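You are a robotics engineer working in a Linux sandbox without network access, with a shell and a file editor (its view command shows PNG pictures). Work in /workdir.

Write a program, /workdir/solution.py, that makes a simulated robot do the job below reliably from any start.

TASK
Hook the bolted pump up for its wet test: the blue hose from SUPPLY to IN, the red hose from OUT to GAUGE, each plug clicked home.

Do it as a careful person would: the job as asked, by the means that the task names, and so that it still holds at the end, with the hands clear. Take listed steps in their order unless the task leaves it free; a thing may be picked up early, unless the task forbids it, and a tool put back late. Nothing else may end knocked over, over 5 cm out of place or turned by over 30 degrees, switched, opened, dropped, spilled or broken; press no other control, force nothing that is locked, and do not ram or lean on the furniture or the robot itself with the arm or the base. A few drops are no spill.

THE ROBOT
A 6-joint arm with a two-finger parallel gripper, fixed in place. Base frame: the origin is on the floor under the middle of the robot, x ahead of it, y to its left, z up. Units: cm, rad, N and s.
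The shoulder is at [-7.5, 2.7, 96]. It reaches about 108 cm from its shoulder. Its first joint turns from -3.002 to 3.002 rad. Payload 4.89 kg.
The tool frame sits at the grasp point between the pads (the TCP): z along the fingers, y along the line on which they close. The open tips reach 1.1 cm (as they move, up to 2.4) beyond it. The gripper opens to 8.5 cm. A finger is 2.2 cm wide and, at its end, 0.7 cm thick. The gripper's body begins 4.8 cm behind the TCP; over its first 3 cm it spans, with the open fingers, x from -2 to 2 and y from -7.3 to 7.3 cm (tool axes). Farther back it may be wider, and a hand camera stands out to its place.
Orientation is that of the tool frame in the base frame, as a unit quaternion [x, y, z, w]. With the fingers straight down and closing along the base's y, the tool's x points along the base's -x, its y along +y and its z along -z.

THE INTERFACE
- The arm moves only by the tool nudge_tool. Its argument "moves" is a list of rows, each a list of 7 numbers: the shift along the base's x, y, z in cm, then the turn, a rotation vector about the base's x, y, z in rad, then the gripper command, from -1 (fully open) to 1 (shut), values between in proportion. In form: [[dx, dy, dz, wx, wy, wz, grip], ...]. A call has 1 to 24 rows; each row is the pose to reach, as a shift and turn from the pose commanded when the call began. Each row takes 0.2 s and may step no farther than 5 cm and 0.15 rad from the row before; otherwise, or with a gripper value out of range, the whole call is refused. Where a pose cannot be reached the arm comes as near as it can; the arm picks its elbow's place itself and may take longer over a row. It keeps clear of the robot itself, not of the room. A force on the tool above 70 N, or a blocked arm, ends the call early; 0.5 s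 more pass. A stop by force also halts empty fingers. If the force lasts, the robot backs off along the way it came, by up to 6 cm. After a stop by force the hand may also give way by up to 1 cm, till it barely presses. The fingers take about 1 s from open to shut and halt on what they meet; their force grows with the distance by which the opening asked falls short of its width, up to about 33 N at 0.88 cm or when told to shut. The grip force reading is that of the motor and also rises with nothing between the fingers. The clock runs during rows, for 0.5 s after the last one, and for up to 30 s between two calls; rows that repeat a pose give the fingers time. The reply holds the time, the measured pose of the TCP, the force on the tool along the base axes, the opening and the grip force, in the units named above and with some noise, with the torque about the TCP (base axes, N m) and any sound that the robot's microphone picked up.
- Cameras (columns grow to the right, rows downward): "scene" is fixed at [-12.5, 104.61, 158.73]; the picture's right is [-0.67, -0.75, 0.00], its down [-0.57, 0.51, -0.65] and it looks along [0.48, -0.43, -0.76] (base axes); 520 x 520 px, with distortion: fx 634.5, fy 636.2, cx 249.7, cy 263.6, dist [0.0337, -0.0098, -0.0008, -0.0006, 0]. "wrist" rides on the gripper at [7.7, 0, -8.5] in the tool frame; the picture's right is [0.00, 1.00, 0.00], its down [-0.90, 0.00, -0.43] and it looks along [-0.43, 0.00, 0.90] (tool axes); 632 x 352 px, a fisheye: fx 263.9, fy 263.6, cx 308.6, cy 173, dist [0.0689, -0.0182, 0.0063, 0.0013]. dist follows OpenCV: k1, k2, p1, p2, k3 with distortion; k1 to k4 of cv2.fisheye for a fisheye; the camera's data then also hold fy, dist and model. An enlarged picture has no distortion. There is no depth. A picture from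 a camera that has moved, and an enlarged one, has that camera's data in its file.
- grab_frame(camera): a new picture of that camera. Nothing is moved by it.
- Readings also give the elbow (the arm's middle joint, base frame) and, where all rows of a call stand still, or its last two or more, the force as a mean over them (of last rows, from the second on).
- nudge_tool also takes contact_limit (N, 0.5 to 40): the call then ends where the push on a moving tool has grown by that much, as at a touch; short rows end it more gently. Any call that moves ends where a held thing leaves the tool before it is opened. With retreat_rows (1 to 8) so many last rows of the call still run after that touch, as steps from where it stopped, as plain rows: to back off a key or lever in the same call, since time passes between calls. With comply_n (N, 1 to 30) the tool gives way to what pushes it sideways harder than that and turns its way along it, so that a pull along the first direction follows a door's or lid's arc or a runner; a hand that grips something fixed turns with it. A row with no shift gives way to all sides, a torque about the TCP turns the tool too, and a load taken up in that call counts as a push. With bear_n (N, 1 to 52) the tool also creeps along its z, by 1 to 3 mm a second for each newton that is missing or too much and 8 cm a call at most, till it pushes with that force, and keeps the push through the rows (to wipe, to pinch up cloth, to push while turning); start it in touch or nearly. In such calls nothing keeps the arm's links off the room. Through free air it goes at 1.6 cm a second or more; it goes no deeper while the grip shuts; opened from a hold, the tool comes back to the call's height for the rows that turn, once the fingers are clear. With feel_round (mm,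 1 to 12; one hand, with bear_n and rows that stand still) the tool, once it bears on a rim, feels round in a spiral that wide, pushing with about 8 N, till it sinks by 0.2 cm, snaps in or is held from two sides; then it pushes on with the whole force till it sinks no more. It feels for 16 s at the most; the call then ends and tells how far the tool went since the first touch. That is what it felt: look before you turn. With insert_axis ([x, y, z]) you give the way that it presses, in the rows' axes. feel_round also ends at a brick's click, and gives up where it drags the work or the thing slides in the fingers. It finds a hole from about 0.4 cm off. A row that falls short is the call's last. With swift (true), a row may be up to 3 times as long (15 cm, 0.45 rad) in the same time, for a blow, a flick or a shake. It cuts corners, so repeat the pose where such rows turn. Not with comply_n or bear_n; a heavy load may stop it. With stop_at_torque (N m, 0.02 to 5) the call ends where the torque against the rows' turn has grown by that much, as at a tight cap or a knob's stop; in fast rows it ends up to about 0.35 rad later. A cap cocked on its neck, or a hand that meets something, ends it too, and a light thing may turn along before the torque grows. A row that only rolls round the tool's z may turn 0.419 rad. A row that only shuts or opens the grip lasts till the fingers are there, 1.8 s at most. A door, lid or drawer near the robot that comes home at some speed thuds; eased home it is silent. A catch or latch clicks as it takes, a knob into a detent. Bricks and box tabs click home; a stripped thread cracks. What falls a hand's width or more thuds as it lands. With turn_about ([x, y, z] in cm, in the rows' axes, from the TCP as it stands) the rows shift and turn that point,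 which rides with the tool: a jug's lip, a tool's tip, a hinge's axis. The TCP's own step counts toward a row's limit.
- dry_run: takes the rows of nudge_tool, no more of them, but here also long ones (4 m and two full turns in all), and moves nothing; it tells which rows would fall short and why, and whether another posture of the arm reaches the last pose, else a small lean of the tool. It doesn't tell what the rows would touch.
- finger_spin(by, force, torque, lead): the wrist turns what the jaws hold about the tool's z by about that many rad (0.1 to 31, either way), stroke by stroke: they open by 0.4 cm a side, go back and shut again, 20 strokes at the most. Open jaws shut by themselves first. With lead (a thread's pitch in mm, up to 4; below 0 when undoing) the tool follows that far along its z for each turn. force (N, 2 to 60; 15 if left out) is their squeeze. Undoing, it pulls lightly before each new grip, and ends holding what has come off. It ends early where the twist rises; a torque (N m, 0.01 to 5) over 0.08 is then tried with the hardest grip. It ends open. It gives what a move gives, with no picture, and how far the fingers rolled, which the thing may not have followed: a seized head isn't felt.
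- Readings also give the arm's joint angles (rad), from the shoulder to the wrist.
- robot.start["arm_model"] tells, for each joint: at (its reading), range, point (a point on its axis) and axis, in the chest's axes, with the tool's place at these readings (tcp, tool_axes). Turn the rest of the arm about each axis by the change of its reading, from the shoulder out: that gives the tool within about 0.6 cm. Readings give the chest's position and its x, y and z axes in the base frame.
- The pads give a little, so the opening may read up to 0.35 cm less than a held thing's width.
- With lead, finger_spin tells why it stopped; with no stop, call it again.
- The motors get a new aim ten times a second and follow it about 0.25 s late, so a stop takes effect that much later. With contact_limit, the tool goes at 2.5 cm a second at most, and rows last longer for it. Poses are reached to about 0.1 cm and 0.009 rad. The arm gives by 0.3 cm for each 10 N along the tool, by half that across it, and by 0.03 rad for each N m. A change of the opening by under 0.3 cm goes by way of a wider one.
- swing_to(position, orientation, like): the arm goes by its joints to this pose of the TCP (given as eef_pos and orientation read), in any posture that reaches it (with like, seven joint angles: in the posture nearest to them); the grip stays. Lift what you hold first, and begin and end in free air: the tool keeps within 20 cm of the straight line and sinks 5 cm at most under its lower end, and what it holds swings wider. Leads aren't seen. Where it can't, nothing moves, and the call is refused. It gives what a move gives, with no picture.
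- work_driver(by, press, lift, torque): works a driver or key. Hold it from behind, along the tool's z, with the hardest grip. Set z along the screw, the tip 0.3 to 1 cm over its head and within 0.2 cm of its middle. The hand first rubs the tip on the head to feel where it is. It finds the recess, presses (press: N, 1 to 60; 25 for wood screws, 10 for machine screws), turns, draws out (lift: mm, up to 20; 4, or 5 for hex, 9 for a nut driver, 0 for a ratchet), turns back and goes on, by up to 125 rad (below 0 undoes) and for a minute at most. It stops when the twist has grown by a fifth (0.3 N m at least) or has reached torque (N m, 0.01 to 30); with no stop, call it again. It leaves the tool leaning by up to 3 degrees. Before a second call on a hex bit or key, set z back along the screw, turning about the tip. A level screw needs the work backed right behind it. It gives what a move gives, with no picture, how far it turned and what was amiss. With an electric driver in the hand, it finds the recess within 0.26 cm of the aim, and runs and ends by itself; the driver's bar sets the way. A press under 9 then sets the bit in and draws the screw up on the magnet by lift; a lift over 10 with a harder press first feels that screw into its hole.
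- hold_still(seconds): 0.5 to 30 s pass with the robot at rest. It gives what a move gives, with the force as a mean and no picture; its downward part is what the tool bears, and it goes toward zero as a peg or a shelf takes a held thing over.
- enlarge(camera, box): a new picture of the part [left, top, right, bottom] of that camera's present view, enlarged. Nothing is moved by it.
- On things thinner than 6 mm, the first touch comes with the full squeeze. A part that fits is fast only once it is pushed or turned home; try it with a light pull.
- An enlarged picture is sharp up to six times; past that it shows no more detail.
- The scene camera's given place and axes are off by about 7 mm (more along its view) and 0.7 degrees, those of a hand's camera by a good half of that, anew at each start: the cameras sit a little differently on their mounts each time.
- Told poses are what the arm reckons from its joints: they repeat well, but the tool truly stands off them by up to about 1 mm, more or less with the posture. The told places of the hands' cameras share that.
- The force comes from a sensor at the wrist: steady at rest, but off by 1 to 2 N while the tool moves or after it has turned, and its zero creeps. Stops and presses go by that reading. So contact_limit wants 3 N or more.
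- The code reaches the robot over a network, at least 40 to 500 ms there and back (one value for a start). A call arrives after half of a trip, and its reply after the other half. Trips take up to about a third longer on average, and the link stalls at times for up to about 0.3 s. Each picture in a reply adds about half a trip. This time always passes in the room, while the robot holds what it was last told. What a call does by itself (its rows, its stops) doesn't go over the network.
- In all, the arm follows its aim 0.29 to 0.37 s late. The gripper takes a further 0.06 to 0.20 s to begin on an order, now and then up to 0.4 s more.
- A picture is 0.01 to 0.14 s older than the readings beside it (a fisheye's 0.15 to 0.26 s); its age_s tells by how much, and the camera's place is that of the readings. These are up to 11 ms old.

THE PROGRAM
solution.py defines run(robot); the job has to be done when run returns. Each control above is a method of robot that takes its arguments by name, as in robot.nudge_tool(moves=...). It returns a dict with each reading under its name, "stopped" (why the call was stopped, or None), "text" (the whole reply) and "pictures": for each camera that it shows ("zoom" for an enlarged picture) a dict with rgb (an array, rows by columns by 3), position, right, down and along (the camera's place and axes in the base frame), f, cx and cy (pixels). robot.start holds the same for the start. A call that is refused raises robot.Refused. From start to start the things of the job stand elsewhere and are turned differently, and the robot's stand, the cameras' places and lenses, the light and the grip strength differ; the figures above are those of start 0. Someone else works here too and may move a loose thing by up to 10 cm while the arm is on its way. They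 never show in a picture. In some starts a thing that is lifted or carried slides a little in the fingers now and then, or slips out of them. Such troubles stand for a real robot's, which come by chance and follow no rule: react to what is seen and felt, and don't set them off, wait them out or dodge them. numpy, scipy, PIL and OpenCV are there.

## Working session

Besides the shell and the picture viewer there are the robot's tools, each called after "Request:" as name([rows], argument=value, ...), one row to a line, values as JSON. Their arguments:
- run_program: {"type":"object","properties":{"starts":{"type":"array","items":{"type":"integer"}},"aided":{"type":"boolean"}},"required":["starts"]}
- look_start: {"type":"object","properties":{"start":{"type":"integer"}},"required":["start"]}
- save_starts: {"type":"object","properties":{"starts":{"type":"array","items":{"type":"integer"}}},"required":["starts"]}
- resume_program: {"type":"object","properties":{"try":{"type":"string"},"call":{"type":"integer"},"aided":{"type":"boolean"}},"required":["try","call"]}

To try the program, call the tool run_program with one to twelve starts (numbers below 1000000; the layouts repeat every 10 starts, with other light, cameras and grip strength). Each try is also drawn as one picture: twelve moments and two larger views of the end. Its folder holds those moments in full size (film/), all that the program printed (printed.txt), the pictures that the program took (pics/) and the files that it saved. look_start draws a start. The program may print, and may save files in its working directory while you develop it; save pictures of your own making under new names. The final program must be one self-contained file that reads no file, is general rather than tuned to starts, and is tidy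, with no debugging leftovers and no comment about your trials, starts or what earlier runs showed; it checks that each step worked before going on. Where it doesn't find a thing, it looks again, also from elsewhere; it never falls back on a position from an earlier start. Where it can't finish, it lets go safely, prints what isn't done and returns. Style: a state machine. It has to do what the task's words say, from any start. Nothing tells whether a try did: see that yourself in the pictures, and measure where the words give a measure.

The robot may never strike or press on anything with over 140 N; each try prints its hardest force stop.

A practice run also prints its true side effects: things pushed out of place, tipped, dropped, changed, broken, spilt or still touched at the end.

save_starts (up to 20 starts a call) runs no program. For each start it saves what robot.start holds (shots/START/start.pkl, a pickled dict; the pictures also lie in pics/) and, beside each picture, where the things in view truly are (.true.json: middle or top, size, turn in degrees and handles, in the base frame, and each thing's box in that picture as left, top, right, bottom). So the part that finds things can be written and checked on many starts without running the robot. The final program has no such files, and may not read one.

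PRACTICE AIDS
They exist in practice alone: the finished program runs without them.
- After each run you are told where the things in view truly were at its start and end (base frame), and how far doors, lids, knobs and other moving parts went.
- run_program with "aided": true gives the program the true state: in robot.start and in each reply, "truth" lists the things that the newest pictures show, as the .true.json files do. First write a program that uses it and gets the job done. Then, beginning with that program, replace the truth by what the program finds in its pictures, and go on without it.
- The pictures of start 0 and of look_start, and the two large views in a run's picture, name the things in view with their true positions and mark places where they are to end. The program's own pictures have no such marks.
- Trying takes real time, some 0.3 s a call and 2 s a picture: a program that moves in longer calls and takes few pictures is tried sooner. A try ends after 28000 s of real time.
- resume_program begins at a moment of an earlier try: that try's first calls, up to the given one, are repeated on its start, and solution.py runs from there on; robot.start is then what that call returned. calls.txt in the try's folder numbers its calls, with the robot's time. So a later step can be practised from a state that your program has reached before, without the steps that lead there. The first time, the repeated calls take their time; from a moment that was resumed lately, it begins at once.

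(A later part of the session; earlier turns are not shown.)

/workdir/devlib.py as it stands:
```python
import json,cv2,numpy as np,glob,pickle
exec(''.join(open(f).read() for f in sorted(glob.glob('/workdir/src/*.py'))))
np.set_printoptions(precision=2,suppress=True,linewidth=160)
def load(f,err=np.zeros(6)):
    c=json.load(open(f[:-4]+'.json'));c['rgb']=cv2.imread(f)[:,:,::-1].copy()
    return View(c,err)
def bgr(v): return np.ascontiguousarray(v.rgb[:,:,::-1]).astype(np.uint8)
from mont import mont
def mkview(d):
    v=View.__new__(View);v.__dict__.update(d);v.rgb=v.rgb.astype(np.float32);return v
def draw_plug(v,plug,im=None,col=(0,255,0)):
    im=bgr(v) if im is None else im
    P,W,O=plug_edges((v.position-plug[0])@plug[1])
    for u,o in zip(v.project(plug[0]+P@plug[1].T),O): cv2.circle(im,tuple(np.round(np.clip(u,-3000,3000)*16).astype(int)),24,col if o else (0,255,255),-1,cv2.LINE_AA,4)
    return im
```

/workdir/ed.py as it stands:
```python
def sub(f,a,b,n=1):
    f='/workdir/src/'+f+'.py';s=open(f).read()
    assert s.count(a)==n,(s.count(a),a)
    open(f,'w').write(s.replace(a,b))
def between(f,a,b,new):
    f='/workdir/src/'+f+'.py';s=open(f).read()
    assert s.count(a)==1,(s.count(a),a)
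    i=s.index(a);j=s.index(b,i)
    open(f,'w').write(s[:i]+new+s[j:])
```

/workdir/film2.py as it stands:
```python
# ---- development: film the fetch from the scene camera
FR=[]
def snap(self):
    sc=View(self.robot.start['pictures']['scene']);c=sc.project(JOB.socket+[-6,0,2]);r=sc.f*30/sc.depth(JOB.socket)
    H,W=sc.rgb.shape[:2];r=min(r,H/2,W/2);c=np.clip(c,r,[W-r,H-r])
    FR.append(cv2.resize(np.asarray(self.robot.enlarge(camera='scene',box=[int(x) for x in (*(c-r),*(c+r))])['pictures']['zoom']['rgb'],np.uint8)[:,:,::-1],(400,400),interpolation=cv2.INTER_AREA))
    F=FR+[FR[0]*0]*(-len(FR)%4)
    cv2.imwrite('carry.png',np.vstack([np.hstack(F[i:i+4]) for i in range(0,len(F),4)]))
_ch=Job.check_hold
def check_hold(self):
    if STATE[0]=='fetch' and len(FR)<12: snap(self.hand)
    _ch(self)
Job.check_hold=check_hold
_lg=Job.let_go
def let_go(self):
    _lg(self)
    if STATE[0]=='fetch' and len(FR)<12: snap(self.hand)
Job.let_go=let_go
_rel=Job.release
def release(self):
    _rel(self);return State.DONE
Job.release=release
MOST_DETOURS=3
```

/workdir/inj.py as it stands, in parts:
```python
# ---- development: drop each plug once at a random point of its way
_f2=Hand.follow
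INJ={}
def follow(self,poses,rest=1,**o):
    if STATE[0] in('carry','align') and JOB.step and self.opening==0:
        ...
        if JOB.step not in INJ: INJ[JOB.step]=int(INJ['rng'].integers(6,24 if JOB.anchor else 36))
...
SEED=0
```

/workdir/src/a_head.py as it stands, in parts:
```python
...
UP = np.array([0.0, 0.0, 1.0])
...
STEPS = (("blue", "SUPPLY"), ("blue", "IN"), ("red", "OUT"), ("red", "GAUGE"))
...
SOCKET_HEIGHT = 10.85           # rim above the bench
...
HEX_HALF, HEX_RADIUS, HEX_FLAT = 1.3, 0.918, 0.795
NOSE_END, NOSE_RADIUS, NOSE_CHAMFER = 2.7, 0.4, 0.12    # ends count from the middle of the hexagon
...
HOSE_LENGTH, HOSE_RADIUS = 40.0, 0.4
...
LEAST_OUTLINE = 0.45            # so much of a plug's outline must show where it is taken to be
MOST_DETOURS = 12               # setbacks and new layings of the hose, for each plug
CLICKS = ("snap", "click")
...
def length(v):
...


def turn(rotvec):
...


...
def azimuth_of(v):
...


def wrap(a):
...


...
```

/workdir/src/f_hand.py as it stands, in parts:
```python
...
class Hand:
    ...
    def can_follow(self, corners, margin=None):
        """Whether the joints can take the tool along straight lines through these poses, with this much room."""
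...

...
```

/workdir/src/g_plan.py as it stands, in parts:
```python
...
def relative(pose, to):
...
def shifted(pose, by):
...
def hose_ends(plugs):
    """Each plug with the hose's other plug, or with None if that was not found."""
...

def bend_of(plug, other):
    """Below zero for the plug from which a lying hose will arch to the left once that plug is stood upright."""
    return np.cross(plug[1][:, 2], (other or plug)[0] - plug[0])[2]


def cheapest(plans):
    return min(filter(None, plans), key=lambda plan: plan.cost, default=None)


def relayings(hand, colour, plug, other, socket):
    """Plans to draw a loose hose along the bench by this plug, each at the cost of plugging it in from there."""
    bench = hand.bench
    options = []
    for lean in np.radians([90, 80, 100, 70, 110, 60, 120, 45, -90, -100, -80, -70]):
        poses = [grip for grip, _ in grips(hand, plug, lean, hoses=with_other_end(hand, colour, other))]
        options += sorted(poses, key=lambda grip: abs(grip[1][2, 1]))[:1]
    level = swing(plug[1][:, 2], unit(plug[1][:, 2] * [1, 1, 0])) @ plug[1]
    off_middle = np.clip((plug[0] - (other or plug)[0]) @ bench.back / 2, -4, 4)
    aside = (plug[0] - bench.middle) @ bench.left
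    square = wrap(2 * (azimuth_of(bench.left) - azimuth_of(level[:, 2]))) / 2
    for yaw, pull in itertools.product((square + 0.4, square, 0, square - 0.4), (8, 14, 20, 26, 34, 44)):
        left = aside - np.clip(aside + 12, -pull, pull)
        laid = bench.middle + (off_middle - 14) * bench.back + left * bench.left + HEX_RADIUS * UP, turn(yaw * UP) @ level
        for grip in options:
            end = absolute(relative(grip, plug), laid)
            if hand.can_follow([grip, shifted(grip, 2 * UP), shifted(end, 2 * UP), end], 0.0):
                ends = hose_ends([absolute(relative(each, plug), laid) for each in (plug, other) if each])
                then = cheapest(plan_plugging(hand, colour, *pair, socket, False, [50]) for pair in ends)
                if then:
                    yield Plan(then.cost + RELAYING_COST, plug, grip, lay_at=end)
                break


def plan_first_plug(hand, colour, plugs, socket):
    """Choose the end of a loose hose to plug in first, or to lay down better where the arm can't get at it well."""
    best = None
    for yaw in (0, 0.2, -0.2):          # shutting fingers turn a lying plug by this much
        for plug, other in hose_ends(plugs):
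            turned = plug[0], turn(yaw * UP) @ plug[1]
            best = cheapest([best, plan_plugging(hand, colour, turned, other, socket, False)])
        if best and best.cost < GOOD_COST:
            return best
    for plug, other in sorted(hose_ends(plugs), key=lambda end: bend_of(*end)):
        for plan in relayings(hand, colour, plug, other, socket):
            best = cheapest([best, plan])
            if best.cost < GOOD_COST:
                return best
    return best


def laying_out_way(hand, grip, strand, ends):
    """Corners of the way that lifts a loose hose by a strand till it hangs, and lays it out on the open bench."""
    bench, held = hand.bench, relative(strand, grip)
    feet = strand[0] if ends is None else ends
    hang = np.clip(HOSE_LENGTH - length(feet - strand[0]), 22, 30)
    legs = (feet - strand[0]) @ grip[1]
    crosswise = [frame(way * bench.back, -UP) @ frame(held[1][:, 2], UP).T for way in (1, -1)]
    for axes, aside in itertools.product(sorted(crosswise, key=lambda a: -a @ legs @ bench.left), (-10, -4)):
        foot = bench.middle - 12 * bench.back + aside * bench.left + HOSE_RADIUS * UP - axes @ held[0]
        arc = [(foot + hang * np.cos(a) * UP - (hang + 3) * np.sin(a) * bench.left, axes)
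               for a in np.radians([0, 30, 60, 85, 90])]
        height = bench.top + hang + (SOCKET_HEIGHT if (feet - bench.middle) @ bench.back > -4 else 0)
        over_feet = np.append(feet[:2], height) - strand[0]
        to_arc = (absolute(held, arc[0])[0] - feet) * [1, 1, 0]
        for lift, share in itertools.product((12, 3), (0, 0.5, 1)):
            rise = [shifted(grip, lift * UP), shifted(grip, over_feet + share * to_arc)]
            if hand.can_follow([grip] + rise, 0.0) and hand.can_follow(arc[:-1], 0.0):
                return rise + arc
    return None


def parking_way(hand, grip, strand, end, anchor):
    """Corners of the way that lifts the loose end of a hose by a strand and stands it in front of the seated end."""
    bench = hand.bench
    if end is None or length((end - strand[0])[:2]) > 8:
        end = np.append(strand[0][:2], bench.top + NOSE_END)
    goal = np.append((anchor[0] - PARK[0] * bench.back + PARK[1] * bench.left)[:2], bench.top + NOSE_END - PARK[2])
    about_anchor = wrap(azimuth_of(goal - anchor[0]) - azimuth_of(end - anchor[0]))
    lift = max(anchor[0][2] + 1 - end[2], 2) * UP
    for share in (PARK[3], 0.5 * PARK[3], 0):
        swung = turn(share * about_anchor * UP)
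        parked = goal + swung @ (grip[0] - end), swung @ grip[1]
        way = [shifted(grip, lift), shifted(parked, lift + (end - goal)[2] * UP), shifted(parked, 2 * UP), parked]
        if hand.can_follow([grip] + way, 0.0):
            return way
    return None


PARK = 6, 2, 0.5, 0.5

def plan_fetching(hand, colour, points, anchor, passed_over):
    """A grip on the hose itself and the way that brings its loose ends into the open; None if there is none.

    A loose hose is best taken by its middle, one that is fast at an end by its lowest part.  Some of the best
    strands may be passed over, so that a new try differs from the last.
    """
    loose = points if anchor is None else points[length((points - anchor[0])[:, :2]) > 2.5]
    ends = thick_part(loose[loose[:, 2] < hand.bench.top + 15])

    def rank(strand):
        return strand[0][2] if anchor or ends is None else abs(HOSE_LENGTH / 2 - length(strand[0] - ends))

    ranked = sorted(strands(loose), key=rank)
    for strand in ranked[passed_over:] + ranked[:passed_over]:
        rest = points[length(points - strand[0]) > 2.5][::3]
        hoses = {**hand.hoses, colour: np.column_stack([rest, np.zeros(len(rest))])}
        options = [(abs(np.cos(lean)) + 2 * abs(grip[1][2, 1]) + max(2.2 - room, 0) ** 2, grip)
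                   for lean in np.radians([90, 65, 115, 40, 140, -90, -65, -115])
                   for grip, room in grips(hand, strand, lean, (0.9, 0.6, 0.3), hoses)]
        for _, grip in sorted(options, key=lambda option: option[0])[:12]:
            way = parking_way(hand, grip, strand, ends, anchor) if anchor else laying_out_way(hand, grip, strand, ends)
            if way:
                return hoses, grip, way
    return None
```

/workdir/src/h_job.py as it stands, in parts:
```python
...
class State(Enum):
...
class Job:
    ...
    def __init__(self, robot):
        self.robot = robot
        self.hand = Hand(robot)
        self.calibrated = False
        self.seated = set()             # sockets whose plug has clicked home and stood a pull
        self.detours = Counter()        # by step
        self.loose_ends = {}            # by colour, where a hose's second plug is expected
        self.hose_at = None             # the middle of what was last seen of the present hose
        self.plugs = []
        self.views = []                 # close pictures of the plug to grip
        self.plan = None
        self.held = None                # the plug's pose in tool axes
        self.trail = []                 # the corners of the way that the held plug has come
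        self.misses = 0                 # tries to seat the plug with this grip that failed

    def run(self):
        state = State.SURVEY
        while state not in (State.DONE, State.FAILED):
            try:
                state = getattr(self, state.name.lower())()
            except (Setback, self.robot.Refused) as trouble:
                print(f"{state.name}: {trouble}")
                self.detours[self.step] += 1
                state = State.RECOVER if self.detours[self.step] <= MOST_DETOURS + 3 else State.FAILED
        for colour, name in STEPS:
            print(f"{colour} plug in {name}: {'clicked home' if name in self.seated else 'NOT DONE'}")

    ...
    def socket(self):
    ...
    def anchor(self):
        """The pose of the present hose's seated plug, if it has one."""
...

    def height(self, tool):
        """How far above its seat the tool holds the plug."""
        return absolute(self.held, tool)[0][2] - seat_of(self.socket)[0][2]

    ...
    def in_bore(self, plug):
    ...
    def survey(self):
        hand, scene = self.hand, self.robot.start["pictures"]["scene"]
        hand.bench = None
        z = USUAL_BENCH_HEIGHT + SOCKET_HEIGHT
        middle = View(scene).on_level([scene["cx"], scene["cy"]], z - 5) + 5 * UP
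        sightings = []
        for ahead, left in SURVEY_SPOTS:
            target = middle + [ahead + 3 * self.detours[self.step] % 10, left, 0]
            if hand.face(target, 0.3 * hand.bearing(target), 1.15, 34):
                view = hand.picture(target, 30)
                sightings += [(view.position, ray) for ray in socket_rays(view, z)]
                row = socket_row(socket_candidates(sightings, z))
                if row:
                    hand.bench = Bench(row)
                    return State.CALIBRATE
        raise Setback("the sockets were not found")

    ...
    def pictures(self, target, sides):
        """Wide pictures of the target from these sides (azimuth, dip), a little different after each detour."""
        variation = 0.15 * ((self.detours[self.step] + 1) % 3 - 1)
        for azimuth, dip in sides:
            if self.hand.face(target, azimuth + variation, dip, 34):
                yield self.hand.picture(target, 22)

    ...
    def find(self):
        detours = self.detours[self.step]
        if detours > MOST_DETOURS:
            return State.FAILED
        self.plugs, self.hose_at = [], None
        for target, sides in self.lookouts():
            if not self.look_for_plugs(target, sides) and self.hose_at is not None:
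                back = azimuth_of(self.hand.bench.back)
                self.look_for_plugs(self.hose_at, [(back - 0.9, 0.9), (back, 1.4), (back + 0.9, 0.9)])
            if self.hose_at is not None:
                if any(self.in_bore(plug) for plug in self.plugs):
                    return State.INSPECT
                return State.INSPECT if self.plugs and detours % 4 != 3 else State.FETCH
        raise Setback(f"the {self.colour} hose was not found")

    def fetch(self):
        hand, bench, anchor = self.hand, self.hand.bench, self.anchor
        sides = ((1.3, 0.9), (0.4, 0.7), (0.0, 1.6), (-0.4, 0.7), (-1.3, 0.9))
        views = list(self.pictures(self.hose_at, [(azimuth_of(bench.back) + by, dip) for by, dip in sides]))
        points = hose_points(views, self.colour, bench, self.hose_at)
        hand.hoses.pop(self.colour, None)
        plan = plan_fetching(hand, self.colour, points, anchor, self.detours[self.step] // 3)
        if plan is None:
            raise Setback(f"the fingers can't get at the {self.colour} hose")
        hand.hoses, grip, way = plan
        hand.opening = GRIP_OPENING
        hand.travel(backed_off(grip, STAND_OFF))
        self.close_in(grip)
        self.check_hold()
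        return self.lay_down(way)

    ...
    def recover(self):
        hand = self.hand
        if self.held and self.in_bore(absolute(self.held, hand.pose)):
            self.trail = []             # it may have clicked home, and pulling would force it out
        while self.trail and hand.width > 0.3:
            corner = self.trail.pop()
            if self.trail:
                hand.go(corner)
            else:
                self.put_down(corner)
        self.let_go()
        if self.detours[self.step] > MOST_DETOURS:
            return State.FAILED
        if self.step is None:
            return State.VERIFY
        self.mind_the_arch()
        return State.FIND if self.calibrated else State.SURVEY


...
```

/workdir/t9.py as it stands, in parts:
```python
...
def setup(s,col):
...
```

```bash
cd /workdir && for s in 0 2 5 6 7 8 9; do echo == $s; awk '/find .*OUT/{f=1} /inspect .*GAUGE/{f=0} f' runs/023_start$s/dev.txt | grep "find#\|plan\|relay\|^[A-Z]" | cut -c1-150; done
```

```text
== 0
    find#13 2 [23.46 77.15 74.75][ 0.19 -0.98 -0.03] [31.29 78.69 74.78][ 0.2  -0.98 -0.01]
    plan cost 1.20 lean 90 tool [ 0.01 -0.   -1.  ] az None None [23.02 63.26 76.66] cpu 7.1
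[289.4] relay ('red', 'OUT')
    find#16 2 [32.08 76.42 74.75][ 0.9  -0.43  0.04]
    find#17 3 [32.08 76.41 74.75][ 0.9  -0.44  0.05]
    find#18 2 [23.21 63.52 74.75][ 0.55 -0.83 -0.04] [31.98 76.48 74.75][ 0.91 -0.42  0.02]
    plan cost 0.39 lean 55 tool [ 0.53 -0.24 -0.81] az 40 1.0 None cpu 4.3
    find#23 2 [36.68 84.46 76.72][ 0.13 -0.22 -0.97] [41.01 77.92 86.12][-0.04 -0.01 -1.  ]
== 2
    find#15 2 [28.9  81.04 74.65][-0.38 -0.92 -0.04] [36.29 77.97 74.65][-0.38 -0.93 -0.04]
    plan cost 1.17 lean 120 tool [ 0.2   0.45 -0.87] az None None [35.71 62.7  76.79] cpu 3.6
[274.5] relay ('red', 'OUT')
    find#18 2 [35.44 64.07 74.65][-0.2  -0.98  0.05] [20.7  75.43 74.65][-0.84 -0.54 -0.08]
    plan cost 1.25 lean 55 tool [-0.09 -0.56 -0.82] az 40 1.0 None cpu 3.9
    find#23 2 [45.9  72.81 85.94][-0.03 -0.   -1.  ] [42.48 79.06 76.59][ 0.21 -0.26 -0.94]
== 5
    find#10 2 [26.35 77.7  74.7 ][ 0.1  -0.99 -0.03] [34.29 78.5  74.71][ 0.11 -0.99 -0.03]
    plan cost 1.20 lean 90 tool [ 0.01 -0.   -1.  ] az None None [27.95 63.77 76.62] cpu 6.9
[209.5] relay ('red', 'OUT')
    find#13 2 [37.44 73.72 74.87][ 0.75 -0.65  0.1 ]
    find#14 3 [37.45 73.71 74.84][ 0.75 -0.66  0.09]
    find#15 2 [28.13 63.77 74.7 ][ 0.47 -0.88 -0.03] [37.36 73.7  74.79][ 0.75 -0.66  0.07]
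    plan cost 0.40 lean 55 tool [ 0.45 -0.37 -0.82] az 40 1.0 None cpu 3.9
    find#20 2 [46.08 77.94 86.08][-0.06 -0.03 -1.  ] [42.78 84.9  76.71][ 0.19 -0.19 -0.96]
== 6
    find#10 2 [36.49 79.43 74.63][ 0.4  -0.91 -0.07] [43.91 82.35 74.66][ 0.39 -0.92 -0.01]
    plan cost 0.96 lean 90 tool [ 0.01 -0.   -1.  ] az None None [33.23 59.47 76.54] cpu 6.3
[231.2] relay ('red', 'OUT')
    find#13 2 [33.35 59.47 74.63][ 0.39 -0.92 -0.02] [45.24 79.95 74.67][1.   0.06 0.03]
    plan cost 0.18 lean 55 tool [ 0.58  0.04 -0.81] az 50 1.0 None cpu 4.4
    find#18 2 [50.96 67.94 86.02][-0.03  0.   -1.  ] [45.62 73.92 76.74][ 0.18 -0.18 -0.97]
== 7
    find#10 2 [34.02 78.85 74.77][ 0.4  -0.92 -0.  ] [41.38 82.03 74.77][ 0.41 -0.91 -0.01]
    plan cost 0.96 lean 90 tool [ 0.    0.02 -1.  ] az None None [33.16 59.   76.69] cpu 7.2
[212.9] relay ('red', 'OUT')
    find#13 2 [33.29 58.92 74.77][ 0.42 -0.91 -0.02] [44.02 79.71 74.77][1.   0.09 0.01]
    plan cost 0.19 lean 55 tool [ 0.57  0.05 -0.82] az 50 1.0 None cpu 4.5
    find#18 2 [50.92 67.9  86.09][-0.05 -0.01 -1.  ] [45.72 73.87 76.79][ 0.18 -0.21 -0.96]
== 8
    find#10 2 [47.97 75.54 74.76][ 0.49 -0.87  0.01] [41.01 71.6  74.74][ 0.49 -0.87 -0.01]
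    plan cost 0.88 lean 80 tool [ 0.1  -0.16 -0.98] az None None [45.26 62.06 76.81] cpu 8.1
[192.9] relay ('red', 'OUT')
    find#13 2 [39.3  61.21 74.74][ 0.42 -0.91  0.01] [45.33 61.72 74.74][ 0.25 -0.97  0.03]
    plan cost 0.18 lean 50 tool [ 0.18 -0.62 -0.76] az 50 1.0 None cpu 3.9
    find#18 2 [55.93 67.85 86.11][-0.05  0.   -1.  ] [50.12 73.78 76.82][ 0.14 -0.19 -0.97]
== 9
    find#12 2 [27.57 73.04 74.72][ 0.09 -0.99 -0.06] [35.55 73.76 74.72][ 0.11 -0.99 -0.05]
    plan cost 1.07 lean 80 tool [ 0.03 -0.18 -0.98] az None None [35.82 66.16 76.79] cpu 7.2
[239.8] relay ('red', 'OUT')
    find#15 2 [24.15 66.71 74.72][-0.06 -1.   -0.01] [35.91 65.88 74.73][ 0.22 -0.98 -0.  ]
    plan cost 0.30 lean 55 tool [ 0.14 -0.56 -0.81] az 45 1.0 None cpu 3.3
    find#20 2 [45.94 67.84 86.05][-0.04 -0.   -1.  ] [41.66 73.56 76.77][ 0.21 -0.25 -0.94]
```

```bash
cd /workdir && python - <<'E'
from ed import *
between('g_plan','def bend_of(','def cheapest','')
sub('g_plan','''    for plug, other in sorted(hose_ends(plugs), key=lambda end: bend_of(*end)):
''','''    # The end that is not held swings outward, so the front end is the one to hold: nothing then goes over the edge.
    for plug, other in sorted(hose_ends(plugs), key=lambda end: end[0][0] @ hand.bench.back):
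''')
sub('g_plan','''        laid = bench.middle + (off_middle - 14) * bench.back + left * bench.left + HEX_RADIUS * UP, turn(yaw * UP) @ level
        for grip in options:
''','''        place = bench.middle + (off_middle - 14) * bench.back + left * bench.left + HEX_RADIUS * UP
        laid = place, turn(yaw * UP) @ level
        for grip in options if length(place - plug[0]) > 4 else []:
''')
between('g_plan','def laying_out_way(','def parking_way','''def laying_out_way(hand, grip, strand, ends, socket):
    """Corners of the way that lifts a loose hose by a strand till it hangs, and lays it out on the open bench.

    The plugs touch down first, and the hose then follows toward the side of its socket.
    """
    bench, held = hand.bench, relative(strand, grip)
    feet = strand[0] if ends is None else ends
    hang = np.clip(HOSE_LENGTH - length(feet - strand[0]), 22, 30)
    among_fixed_things = (feet - bench.middle) @ bench.back > -4
    over_feet = np.append(feet[:2], bench.top + hang + SOCKET_HEIGHT * among_fixed_things) - strand[0]
    outward = np.sign((socket - bench.middle) @ bench.left) * bench.left
    yaw = azimuth_of(-outward) - azimuth_of(feet - strand[0] + grip[1][:, 1])
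    for more_yaw, aside in itertools.product((0, 0.3, -0.3), (-8, -2, -14)):
        axes = turn((yaw + more_yaw) * UP) @ grip[1]
        foot = bench.middle - 11.5 * bench.back + aside * bench.left + HOSE_RADIUS * UP
        arc = [(foot + hang * np.cos(a) * UP + (hang + 2) * np.sin(a) * outward - axes @ held[0], axes)
               for a in np.radians([0, 30, 60, 85, 90])]
        for lift, share in itertools.product((12, 3), (0, 0.5, 1)):
            rise = [shifted(grip, lift * UP), shifted(grip, over_feet + share * (foot - feet) * [1, 1, 0])]
            if hand.can_follow([grip] + rise, 0.0) and hand.can_follow(arc[:-1], 0.0):
                return rise + arc
    return None


''')
between('g_plan','    goal = np.append((anchor[0] - PARK','def plan_fetching','''    goal = np.append((anchor[0] - 6 * bench.back + 2 * bench.left)[:2], bench.top + NOSE_END - 0.5)
    about_anchor = wrap(azimuth_of(goal - anchor[0]) - azimuth_of(end - anchor[0]))
    lift = max(anchor[0][2] + 1 - end[2], 2) * UP
    for share in (0.5, 0.25, 0):
        swung = turn(share * about_anchor * UP)
        parked = goal + swung @ (grip[0] - end), swung @ grip[1]
        way = [shifted(grip, lift), shifted(parked, lift + (end - goal)[2] * UP), shifted(parked, 2 * UP)]
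        if hand.can_follow([grip] + way, 0.0):
            return way + [parked]
    return None


''')
sub('g_plan','def plan_fetching(hand, colour, points, anchor, passed_over):','def plan_fetching(hand, colour, points, anchor, socket, passed_over):')
sub('g_plan','''            way = parking_way(hand, grip, strand, ends, anchor) if anchor else laying_out_way(hand, grip, strand, ends)
''','''            way = (parking_way(hand, grip, strand, ends, anchor) if anchor
                   else laying_out_way(hand, grip, strand, ends, socket))
''')
sub('a_head','MOST_DETOURS = 12               # setbacks and new layings of the hose, for each plug','MOST_ROUNDS = 14                # of finding and gripping, for each plug')
sub('h_job','''        self.detours = Counter()        # by step''','''        self.visits = Counter()         # by step and state''')
between('h_job','''            try:
                state = getattr''','''        for colour, name in STEPS:
            print''','''            self.visits[self.step, state] += 1
            try:
                state = getattr(self, state.name.lower())()
            except (Setback, self.robot.Refused) as trouble:
                print(f"{state.name}: {trouble}")
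                state = State.RECOVER if self.count(State.RECOVER) < MOST_ROUNDS + 3 else State.FAILED
''')
sub('h_job','''    def height(self, tool):''','''    def count(self, state):
        """How often the present step has come to this state."""
        return self.visits[self.step, state]

    def height(self, tool):''')
sub('h_job','3 * self.detours[self.step] % 10','3 * self.count(State.RECOVER) % 10')
sub('h_job','if self.detours[self.step] > MOST_DETOURS:','if self.count(State.RECOVER) >= MOST_ROUNDS:')
sub('h_job','''a little different after each detour."""
        variation = 0.15 * ((self.detours[self.step] + 1) % 3 - 1)''','''a little different in each round."""
        variation = 0.15 * (self.count(State.FIND) % 3 - 1)''')
sub('h_job','''        detours = self.detours[self.step]
        if detours > MOST_DETOURS:''','''        if self.count(State.FIND) > MOST_ROUNDS:''')
sub('h_job','''                if any(self.in_bore(plug) for plug in self.plugs):
                    return State.INSPECT
                return State.INSPECT if self.plugs and detours % 4 != 3 else State.FETCH
''','''                getting_nowhere = self.count(State.FIND) % 5 == 0 and not any(map(self.in_bore, self.plugs))
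                return State.INSPECT if self.plugs and not getting_nowhere else State.FETCH
''')
sub('h_job','points, anchor, self.detours[self.step] // 3)','points, anchor, self.socket, self.count(State.FETCH) - 1)')
E
sed -i 's/MOST_DETOURS=3/MOST_ROUNDS=4/' film2.py; cat t9.py | head -30; cat > t20.py <<'E'
from t9 import *
import time
for s in range(10):
  for col,so in (('blue','SUPPLY'),('red','OUT')):
    h,B,P=setup(s,col);t=time.time();pl=plan_first_plug(h,col,P,B.sockets[so])
    print(s,col,round(pl.cost,2),pl.plug[0],'front' if pl.plug[0][0]<np.mean([p[0][0] for p in P]) else 'back',pl.azimuth and round(np.degrees(pl.azimuth)),pl.lay_at and pl.lay_at[0],'%.1fs'%(time.time()-t))
E
python t20.py
```

```text
from devlib import *
import time,sys
class Rb: pass
def setup(s,col):
    rb=Rb();rb.start=pickle.load(open(f'shots/{s}/start.pkl','rb'));h=Hand(rb)
    x,y={0:(41,64.1),1:(41,54.1),2:(46,59.1),3:(41,59.1),4:(41,54.1),5:(46,64.1),6:(51,54.1),7:(51,54.1),8:(56,54.1),9:(46,54.1)}[s%10]
    h.bench=B=Bench({n:np.array([x,y+d,84.85]) for n,d in zip(SOCKET_NAMES,(-24.4,-16.8,0,13.77,30.6,38.2))})
    T=json.load(open(f'shots/{s}/pics/000_scene.true.json'))['things']
    H=[t for t in T if t['name']==col+' test hose'][0];P=[]
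    for t in T:
        if t['name']==col+' hose plug':
            c=np.array(t['centre']);k=min(np.array(H['corners']),key=lambda k:length(k-c));a=unit((c-k)*[1,1,0]);P.append((c-.2*a,frame(a,UP)))
    h.hoses={'blue':hose_balls(seat_of(B.sockets['SUPPLY']),seat_of(B.sockets['IN']))} if col=='red' else {}
    return h,B,P
if __name__=='__main__':
    for s in range(10):
        for col in ('blue','red'):
            h,B,P=setup(s,col);print(s,col,h.model.base,[(p[0]-B.middle,round(np.degrees(azimuth_of(p[1][:,2])))) for p in P])
    h,B,P=setup(6,'red')
    for p in P:
        print(p[0],p[1][:,2])
        for lean in [30,40,50,60,70,80,90,100,110,120,130,-60,-70,-80,-90,-100,-110,-120]:
            print(lean,[(round(float(np.degrees(np.arcsin(o[0][1][2,1])))),o[1],round(float(o[2]),1)) for o in grips(h,p,np.radians(lean))])
0 blue 0.09 [22.99 57.6  74.8 ] front 60 None 1.7s
0 red 1.2 [23.36 77.2  74.8 ] front None [22.99 63.28 76.71] 2.2s
1 blue 0.23 [27.42 40.64 74.8 ] front 60 None 1.0s
1 red 0.4 [30.02 65.88 74.8 ] back 40 None 1.4s
2 blue 0.09 [30.77 47.31 74.8 ] front 60 None 1.2s
2 red 1.09 [28.97 80.99 74.8 ] front None [28.24 61.07 76.71] 1.5s
3 blue 0.09 [23.1  56.52 74.8 ] front 60 None 1.4s
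3 red 1.15 [29.96 69.29 74.8 ] back 40 None 0.7s
4 blue 0.09 [26.9 43.4 74.8] front 60 None 1.0s
4 red 1.1 [31.52 66.4  74.8 ] back 40 None 1.0s
5 blue 0.09 [28.5  60.42 74.8 ] front 60 None 2.8s
5 red 1.2 [26.28 77.7  74.8 ] front None [27.99 63.78 76.71] 2.1s
6 blue 0.09 [31.52 57.7  74.8 ] front 60 None 1.7s
6 red 0.96 [36.52 79.28 74.8 ] front None [33.24 59.37 76.71] 2.2s
7 blue 0.09 [36.33 37.2  74.8 ] front 60 None 1.4s
7 red 0.96 [34.12 78.88 74.8 ] front None [33.24 58.97 76.71] 2.3s
8 blue 0.09 [41.42 38.6  74.8 ] front 60 None 1.4s
8 red 0.88 [41.   71.58 74.8 ] front None [38.45 57.66 76.71] 3.1s
9 blue 0.09 [26.9 46.2 74.8] front 60 None 1.5s
9 red 1.07 [27.58 73.   74.8 ] front None [27.99 65.08 76.71] 2.7s
```

```bash
cd /workdir && cat src/*.py dev.py inj.py > solution.py; echo "MOST_ROUNDS=8" >> solution.py
```

```text
(no output)
```

Request:
run_program(starts=[10,11,12,13,14,15,16,17,18,19], aided=true)

```text
start 10: the program crashed; ended at 185 s after 90 calls; force stops 0; side effects: none; picture: runs/033_start10/film.png
truly, at the start (base frame, cm): blue test hose middle [26.5, 46.8, 74.5]; blue hose plug middle [23.0, 57.8, 74.8], turned 7.0 degrees; blue hose plug middle [31.0, 57.5, 74.8], turned 8.0 degrees; red test hose middle [25.3, 88.4, 74.5]; red hose plug middle [23.4, 77.0, 74.8], turned 21.0 degrees; red hose plug middle [31.3, 78.5, 74.8], turned 21.0 degrees; piston middle [37.0, 12.4, 74.8], turned -90.0 degrees; piston middle [37.0, 7.7, 74.8], turned -90.0 degrees; valve plate middle [48.7, 5.0, 74.7], turned -90.0 degrees; wobble plate middle [28.0, 6.0, 74.6], turned -90.0 degrees; drive housing middle [38.7, -7.0, 75.2], turned -90.0 degrees; diaphragm middle [49.7, -7.0, 74.5], turned -90.0 degrees
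truly, at the end (base frame, cm): blue test hose middle [29.3, 43.5, 74.8]; blue hose plug middle [38.4, 51.6, 75.4], turned -180.0 degrees; blue hose plug middle [28.7, 55.3, 74.8], turned -163.0 degrees; red test hose middle [25.3, 88.4, 74.5]; red hose plug middle [23.4, 77.0, 74.8], turned 21.0 degrees; red hose plug middle [31.3, 78.5, 74.8], turned 21.0 degrees; piston middle [37.0, 12.4, 74.8], turned -90.0 degrees; piston middle [37.0, 7.7, 74.8], turned -90.0 degrees; wobble plate middle [28.0, 6.0, 74.6], turned -90.0 degrees; valve plate middle [48.7, 5.0, 74.7], turned -90.0 degrees; drive housing middle [38.7, -7.0, 75.2], turned -90.0 degrees
DROP SUPPLY carry [-13.   2.   7.] -0.9
    follow None thud F [ 3.03 -5.53  1.66] w 2.56 h 5.37
CARRY: a move was stopped: injected drop
[128.4] fetch ('blue', 'SUPPLY')
Traceback (most recent call last):
  File "solution.py", line 1661, in run
    with contextlib.redirect_stdout(buf): JOB.run()
                                          ~~~~~~~^^
  File "solution.py", line 1225, in run
    state = getattr(self, state.name.lower())()
  File "solution.py", line 1646, in g
    r=f(self);h=self.hand
  File "solution.py", line 1370, in fetch
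    return self.lay_down(way)
           ~~~~~~~~~~~~~^^^^^
  File "solution.py", line 1447, in lay_down
    self.detours[self.step] += 1
    ^^^^^^^^^^^^
AttributeError: 'Job' object has no attribute 'detours'

start 11: the program crashed; ended at 222 s after 105 calls; force stops 0; side effects: none; picture: runs/033_start11/film.png
truly, at the start (base frame, cm): blue test hose middle [34.0, 33.1, 74.5]; blue hose plug middle [27.3, 40.8, 74.8], turned 48.0 degrees; blue hose plug middle [33.8, 45.5, 74.8], turned 50.0 degrees; red test hose middle [22.1, 74.0, 74.5]; red hose plug middle [22.8, 62.5, 74.8], turned 34.0 degrees; red hose plug middle [30.1, 65.7, 74.8], turned 34.0 degrees; piston middle [37.0, 2.4, 74.8], turned -90.0 degrees; piston middle [37.0, -2.3, 74.8], turned -90.0 degrees
truly, at the end (base frame, cm): blue test hose middle [43.1, 43.5, 90.8]; blue hose plug middle [41.0, 37.3, 85.9], turned 65.0 degrees; blue hose plug middle [41.6, 44.2, 76.4], turned 24.0 degrees; red test hose middle [22.1, 74.0, 74.5]; red hose plug middle [22.8, 62.5, 74.8], turned 34.0 degrees; red hose plug middle [30.1, 65.7, 74.8], turned 34.0 degrees; piston middle [37.0, 2.4, 74.8], turned -90.0 degrees
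DROP SUPPLY carry [-14.   3.   1.] 0.0
CARRY: a move was stopped: injected drop
[170.8] fetch ('blue', 'IN')
Traceback (most recent call last):
  File "solution.py", line 1661, in run
    with contextlib.redirect_stdout(buf): JOB.run()
                                          ~~~~~~~^^
  File "solution.py", line 1225, in run
    state = getattr(self, state.name.lower())()
  File "solution.py", line 1646, in g
    r=f(self);h=self.hand
  File "solution.py", line 1370, in fetch
    return self.lay_down(way)
           ~~~~~~~~~~~~~^^^^^
  File "solution.py", line 1447, in lay_down
    self.detours[self.step] += 1
    ^^^^^^^^^^^^
AttributeError: 'Job' object has no attribute 'detours'

start 12: the program crashed; ended at 275 s after 122 calls; force stops 0; side effects: none; picture: runs/033_start12/film.png
truly, at the start (base frame, cm): blue test hose middle [37.9, 38.7, 74.5]; blue hose plug middle [30.7, 47.5, 74.8], turned 37.0 degrees; blue hose plug middle [38.1, 50.5, 74.8], turned 38.0 degrees; red test hose middle [36.6, 89.4, 74.5]; red hose plug middle [28.8, 80.8, 74.8], turned -12.0 degrees; red hose plug middle [36.3, 77.8, 74.8], turned -12.0 degrees
truly, at the end (base frame, cm): blue test hose middle [46.4, 50.4, 96.3]; blue hose plug middle [46.0, 42.3, 85.9], turned 59.0 degrees; red test hose middle [25.9, 73.8, 74.5]; red hose plug middle [28.4, 60.9, 74.8], turned 37.0 degrees; red hose plug middle [37.5, 70.7, 74.8], turned -161.0 degrees
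DROP SUPPLY carry [-14.   3.   6.] -0.4
    follow None thud F [-0.98  0.99  0.16] w 2.64 h 4.27
CARRY: a move was stopped: injected drop
[264.2] relay ('red', 'OUT')
Traceback (most recent call last):
  File "solution.py", line 1661, in run
    with contextlib.redirect_stdout(buf): JOB.run()
                                          ~~~~~~~^^
  File "solution.py", line 1225, in run
    state = getattr(self, state.name.lower())()
  File "solution.py", line 1646, in g
    r=f(self);h=self.hand
  File "solution.py", line 1455, in relay
    return self.lay_down([shifted(self.hand.aim, 2 * UP), shifted(self.plan.lay_at, 2 * UP), self.plan.lay_at])
           ~~~~~~~~~~~~~^^^^^^^^^^^^^^^^^^^^^^^^^^^^^^^^^^^^^^^^^^^^^^^^^^^^^^^^^^^^^^^^^^^^^^^^^^^^^^^^^^^^^^^
  File "solution.py", line 1447, in lay_down
    self.detours[self.step] += 1
    ^^^^^^^^^^^^
AttributeError: 'Job' object has no attribute 'detours'

start 13: the program crashed; ended at 221 s after 92 calls; force stops 0; side effects: none; picture: runs/033_start13/film.png
truly, at the start (base frame, cm): blue test hose middle [31.6, 48.9, 74.5]; blue hose plug middle [23.0, 56.7, 74.8], turned 37.0 degrees; blue hose plug middle [30.1, 60.4, 74.8], turned 38.0 degrees; red test hose middle [29.5, 80.7, 74.5]; red hose plug middle [22.3, 71.6, 74.8], turned -8.0 degrees; red hose plug middle [29.9, 69.1, 74.8], turned -8.0 degrees
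truly, at the end (base frame, cm): blue test hose middle [31.7, 36.6, 74.7]; blue hose plug middle [29.1, 46.7, 74.8], turned -45.0 degrees; blue hose plug middle [26.8, 46.6, 74.8], turned -84.0 degrees; red hose plug middle [29.9, 69.1, 74.8], turned -8.0 degrees; wobble plate middle [28.0, 1.0, 74.6], turned -90.0 degrees; valve plate middle [48.7, 0.0, 74.7], turned -90.0 degrees
DROP SUPPLY carry [-13.   3.   7.] -0.9
CARRY: a move was stopped: injected drop
[159.8] fetch ('blue', 'SUPPLY')
Traceback (most recent call last):
  File "solution.py", line 1661, in run
    with contextlib.redirect_stdout(buf): JOB.run()
                                          ~~~~~~~^^
  File "solution.py", line 1225, in run
    state = getattr(self, state.name.lower())()
  File "solution.py", line 1646, in g
    r=f(self);h=self.hand
  File "solution.py", line 1370, in fetch
    return self.lay_down(way)
           ~~~~~~~~~~~~~^^^^^
  File "solution.py", line 1447, in lay_down
    self.detours[self.step] += 1
    ^^^^^^^^^^^^
AttributeError: 'Job' object has no attribute 'detours'

start 14: the program crashed; ended at 252 s after 121 calls; force stops 0; side effects: none; picture: runs/033_start14/film.png
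truly, at the start (base frame, cm): blue test hose middle [31.1, 32.8, 74.5]; blue hose plug middle [26.9, 43.6, 74.8], turned 11.0 degrees; blue hose plug middle [34.9, 43.8, 74.8], turned 12.0 degrees; red test hose middle [28.7, 77.5, 74.5]; red hose plug middle [23.6, 67.1, 74.8], turned 4.0 degrees; red hose plug middle [31.5, 66.2, 74.8], turned 4.0 degrees; hook-up chart middle [73.9, 66.2, 87.3], turned -92.0 degrees
truly, at the end (base frame, cm): blue test hose middle [26.7, 23.3, 74.6]; blue hose plug middle [32.3, 33.0, 74.8], turned -104.0 degrees; blue hose plug middle [29.8, 33.4, 74.8], turned 170.0 degrees; red test hose middle [28.7, 77.5, 74.5]; red hose plug middle [23.6, 67.1, 74.8], turned 4.0 degrees; red hose plug middle [31.5, 66.2, 74.8], turned 4.0 degrees; piston middle [37.0, 2.4, 74.8], turned -90.0 degrees; piston middle [37.0, -2.3, 74.8], turned -90.0 degrees; wobble plate middle [28.0, -4.0, 74.6], turned -90.0 degrees; valve plate middle [48.7, -5.0, 74.7], turned -90.0 degrees; drive housing middle [38.7, -17.0, 75.2], turned -90.0 degrees; diaphragm middle [49.7, -17.0, 74.5], turned -90.0 degrees
DROP SUPPLY carry [-12.   6.   7.] -1.0
    follow None thud F [-2.97 -7.44  6.12] w 2.65 h 5.76
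CARRY: a move was stopped: injected drop
[134.2] fetch ('blue', 'SUPPLY')
FETCH: the fingers hold no hose: they are 0.00 cm apart
[190.7] fetch ('blue', 'SUPPLY')
Traceback (most recent call last):
  File "solution.py", line 1661, in run
    with contextlib.redirect_stdout(buf): JOB.run()
                                          ~~~~~~~^^
  File "solution.py", line 1225, in run
    state = getattr(self, state.name.lower())()
  File "solution.py", line 1646, in g
    r=f(self);h=self.hand
  File "solution.py", line 1370, in fetch
    return self.lay_down(way)
           ~~~~~~~~~~~~~^^^^^
  File "solution.py", line 1447, in lay_down
    self.detours[self.step] += 1
    ^^^^^^^^^^^^
AttributeError: 'Job' object has no attribute 'detours'

start 15: the program crashed; ended at 341 s after 145 calls; force stops 0; side effects: none; picture: runs/033_start15/film.png
truly, at the start (base frame, cm): blue test hose middle [26.9, 49.2, 74.5]; blue hose plug middle [28.5, 60.7, 74.8], turned -20.0 degrees; blue hose plug middle [35.6, 56.9, 74.8], turned -17.0 degrees; red test hose middle [29.2, 88.7, 74.5]; red hose plug middle [26.2, 77.5, 74.8], turned 16.0 degrees; red hose plug middle [34.2, 78.3, 74.8], turned 16.0 degrees
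truly, at the end (base frame, cm): blue test hose middle [48.3, 56.3, 95.8]; blue hose plug middle [46.0, 47.3, 85.9], turned 59.0 degrees; blue hose plug middle [46.0, 64.1, 85.9], turned -42.0 degrees; red test hose middle [25.3, 76.7, 74.5]; red hose plug middle [28.3, 63.8, 74.8], turned 30.0 degrees; red hose plug middle [37.3, 74.6, 74.8], turned -157.0 degrees
DROP SUPPLY carry [-15.   7.   6.] -0.5
    follow None thud F [ 2.89 -1.43 -2.69] w 2.55 h 4.84
CARRY: a move was stopped: injected drop
DROP IN carry [ -6. -12.   1.] -1.0
CARRY: a move was stopped: injected drop
[329.8] relay ('red', 'OUT')
Traceback (most recent call last):
  File "solution.py", line 1661, in run
    with contextlib.redirect_stdout(buf): JOB.run()
                                          ~~~~~~~^^
  File "solution.py", line 1225, in run
    state = getattr(self, state.name.lower())()
  File "solution.py", line 1646, in g
    r=f(self);h=self.hand
  File "solution.py", line 1455, in relay
    return self.lay_down([shifted(self.hand.aim, 2 * UP), shifted(self.plan.lay_at, 2 * UP), self.plan.lay_at])
           ~~~~~~~~~~~~~^^^^^^^^^^^^^^^^^^^^^^^^^^^^^^^^^^^^^^^^^^^^^^^^^^^^^^^^^^^^^^^^^^^^^^^^^^^^^^^^^^^^^^^
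  File "solution.py", line 1447, in lay_down
    self.detours[self.step] += 1
    ^^^^^^^^^^^^
AttributeError: 'Job' object has no attribute 'detours'

start 16: the program crashed; ended at 317 s after 153 calls; force stops 0; side effects: none; picture: runs/033_start16/film.png
truly, at the start (base frame, cm): blue test hose middle [37.1, 47.8, 74.5]; blue hose plug middle [31.5, 57.9, 74.8], turned 19.0 degrees; blue hose plug middle [39.4, 59.2, 74.8], turned 20.0 degrees; red test hose middle [36.2, 90.7, 74.5]; red hose plug middle [36.6, 79.1, 74.8], turned 32.0 degrees; red hose plug middle [44.0, 82.1, 74.8], turned 32.0 degrees
truly, at the end (base frame, cm): blue test hose middle [51.8, 46.1, 96.2]; blue hose plug middle [51.0, 37.3, 85.9], turned 55.0 degrees; red test hose middle [31.5, 74.2, 74.5]; red hose plug middle [33.5, 59.2, 74.8], turned 33.0 degrees; red hose plug middle [45.5, 80.0, 74.8], turned 168.0 degrees
DROP SUPPLY carry [-19.  20.   3.] 0.0
    follow None thud F [-0.1 -0.1 -0.4] w 2.55 h 1.26
CARRY: a move was stopped: injected drop
DROP IN carry [ -5. -10.   5.] -1.0
CARRY: a move was stopped: injected drop
[306.8] relay ('red', 'OUT')
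Traceback (most recent call last):
  File "solution.py", line 1661, in run
    with contextlib.redirect_stdout(buf): JOB.run()
                                          ~~~~~~~^^
  File "solution.py", line 1225, in run
    state = getattr(self, state.name.lower())()
  File "solution.py", line 1646, in g
    r=f(self);h=self.hand
  File "solution.py", line 1455, in relay
    return self.lay_down([shifted(self.hand.aim, 2 * UP), shifted(self.plan.lay_at, 2 * UP), self.plan.lay_at])
           ~~~~~~~~~~~~~^^^^^^^^^^^^^^^^^^^^^^^^^^^^^^^^^^^^^^^^^^^^^^^^^^^^^^^^^^^^^^^^^^^^^^^^^^^^^^^^^^^^^^^
  File "solution.py", line 1447, in lay_down
    self.detours[self.step] += 1
    ^^^^^^^^^^^^
AttributeError: 'Job' object has no attribute 'detours'

start 17: the program crashed; ended at 303 s after 145 calls; force stops 0; side effects: none; picture: runs/033_start17/film.png
truly, at the start (base frame, cm): blue test hose middle [42.1, 27.8, 74.5]; blue hose plug middle [36.3, 37.4, 74.8], turned 11.0 degrees; blue hose plug middle [44.0, 39.6, 74.8], turned 26.0 degrees; red test hose middle [33.6, 90.3, 74.5]; red hose plug middle [34.2, 78.7, 74.8], turned 33.0 degrees; red hose plug middle [41.6, 81.9, 74.8], turned 34.0 degrees
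truly, at the end (base frame, cm): blue test hose middle [51.5, 45.8, 96.3]; blue hose plug middle [51.0, 37.3, 85.9], turned 58.0 degrees; blue hose plug middle [51.0, 54.1, 85.9], turned -10.0 degrees; red test hose middle [30.5, 73.7, 74.5]; red hose plug middle [33.5, 58.8, 74.8], turned 26.0 degrees; red hose plug middle [43.9, 80.3, 74.8], turned -152.0 degrees
DROP SUPPLY carry [-14.  -0.   5.] -0.2
    follow None thud F [-0.44  0.16 -0.58] w 2.64 h 4.16
CARRY: a move was stopped: injected drop
DROP IN carry [-1. -1.  4.] -1.0
CARRY: a move was stopped: injected drop
[292.4] relay ('red', 'OUT')
Traceback (most recent call last):
  File "solution.py", line 1661, in run
    with contextlib.redirect_stdout(buf): JOB.run()
                                          ~~~~~~~^^
  File "solution.py", line 1225, in run
    state = getattr(self, state.name.lower())()
  File "solution.py", line 1646, in g
    r=f(self);h=self.hand
  File "solution.py", line 1455, in relay
    return self.lay_down([shifted(self.hand.aim, 2 * UP), shifted(self.plan.lay_at, 2 * UP), self.plan.lay_at])
           ~~~~~~~~~~~~~^^^^^^^^^^^^^^^^^^^^^^^^^^^^^^^^^^^^^^^^^^^^^^^^^^^^^^^^^^^^^^^^^^^^^^^^^^^^^^^^^^^^^^^
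  File "solution.py", line 1447, in lay_down
    self.detours[self.step] += 1
    ^^^^^^^^^^^^
AttributeError: 'Job' object has no attribute 'detours'

start 18: the program crashed; ended at 352 s after 160 calls; force stops 0; side effects: none; picture: runs/033_start18/film.png
truly, at the start (base frame, cm): blue test hose middle [46.6, 28.4, 74.5]; blue hose plug middle [41.4, 38.8, 74.8], turned 16.0 degrees; blue hose plug middle [49.4, 39.7, 74.8], turned 17.0 degrees; red test hose middle [39.2, 82.9, 74.5]; red hose plug middle [41.1, 71.4, 74.8], turned 40.0 degrees; red hose plug middle [48.1, 75.4, 74.8], turned 40.0 degrees
truly, at the end (base frame, cm): blue test hose middle [56.8, 45.9, 96.3]; blue hose plug middle [56.0, 37.3, 85.9], turned 60.0 degrees; blue hose plug middle [56.0, 54.1, 86.0], turned -16.0 degrees; red test hose middle [36.1, 71.6, 74.5]; red hose plug middle [38.7, 57.5, 74.8], turned 31.0 degrees; red hose plug middle [49.7, 74.3, 74.8], turned 109.0 degrees
CARRY: the fingers hold no plug: they are 0.80 cm apart
RECOVER: a move was stopped: stopped in row 1: the held thing left the tool; the commanded pose
DROP SUPPLY carry [-12.   0.   7.] -1.0
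    follow None thud F [1.33 0.9  9.12] w 2.64 h 5.76
CARRY: a move was stopped: injected drop
DROP IN carry [ -7. -11.   5.] -1.0
CARRY: a move was stopped: injected drop
[341.8] relay ('red', 'OUT')
Traceback (most recent call last):
  File "solution.py", line 1661, in run
    with contextlib.redirect_stdout(buf): JOB.run()
                                          ~~~~~~~^^
  File "solution.py", line 1225, in run
    state = getattr(self, state.name.lower())()
  File "solution.py", line 1646, in g
    r=f(self);h=self.hand
  File "solution.py", line 1455, in relay
    return self.lay_down([shifted(self.hand.aim, 2 * UP), shifted(self.plan.lay_at, 2 * UP), self.plan.lay_at])
           ~~~~~~~~~~~~~^^^^^^^^^^^^^^^^^^^^^^^^^^^^^^^^^^^^^^^^^^^^^^^^^^^^^^^^^^^^^^^^^^^^^^^^^^^^^^^^^^^^^^^
  File "solution.py", line 1447, in lay_down
    self.detours[self.step] += 1
    ^^^^^^^^^^^^
AttributeError: 'Job' object has no attribute 'detours'

start 19: the program crashed; ended at 175 s after 89 calls; force stops 0; side effects: none; picture: runs/033_start19/film.png
truly, at the start (base frame, cm): blue test hose middle [31.0, 35.6, 74.5]; blue hose plug middle [26.9, 46.4, 74.8], turned 10.0 degrees; blue hose plug middle [34.9, 46.5, 74.8], turned 11.0 degrees; red test hose middle [30.6, 84.0, 74.5]; red hose plug middle [27.6, 72.8, 74.8], turned 15.0 degrees; red hose plug middle [35.5, 73.5, 74.8], turned 16.0 degrees; piston middle [42.0, 2.4, 74.8], turned -90.0 degrees; valve plate middle [53.7, -5.0, 74.7], turned -90.0 degrees; piston middle [42.0, -2.3, 74.8], turned -90.0 degrees
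truly, at the end (base frame, cm): blue test hose middle [34.5, 34.0, 74.7]; blue hose plug middle [42.2, 43.1, 74.8], turned -110.0 degrees; blue hose plug middle [33.2, 45.7, 74.8], turned -155.0 degrees; red test hose middle [30.6, 84.0, 74.5]; red hose plug middle [27.6, 72.8, 74.8], turned 15.0 degrees; red hose plug middle [35.5, 73.5, 74.8], turned 16.0 degrees; piston middle [42.0, 2.4, 74.8], turned -90.0 degrees; piston middle [42.0, -2.3, 74.8], turned -90.0 degrees; wobble plate middle [33.0, -4.0, 74.6], turned -90.0 degrees; valve plate middle [53.7, -5.0, 74.7], turned -90.0 degrees
DROP SUPPLY carry [-13.   2.   7.] -0.9
    follow None thud F [-1.54  6.18  1.11] w 2.55 h 5.45
CARRY: a move was stopped: injected drop
[120.4] fetch ('blue', 'SUPPLY')
Traceback (most recent call last):
  File "solution.py", line 1661, in run
    with contextlib.redirect_stdout(buf): JOB.run()
                                          ~~~~~~~^^
  File "solution.py", line 1225, in run
    state = getattr(self, state.name.lower())()
  File "solution.py", line 1646, in g
    r=f(self);h=self.hand
  File "solution.py", line 1370, in fetch
    return self.lay_down(way)
           ~~~~~~~~~~~~~^^^^^
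  File "solution.py", line 1447, in lay_down
    self.detours[self.step] += 1
    ^^^^^^^^^^^^
AttributeError: 'Job' object has no attribute 'detours'
```

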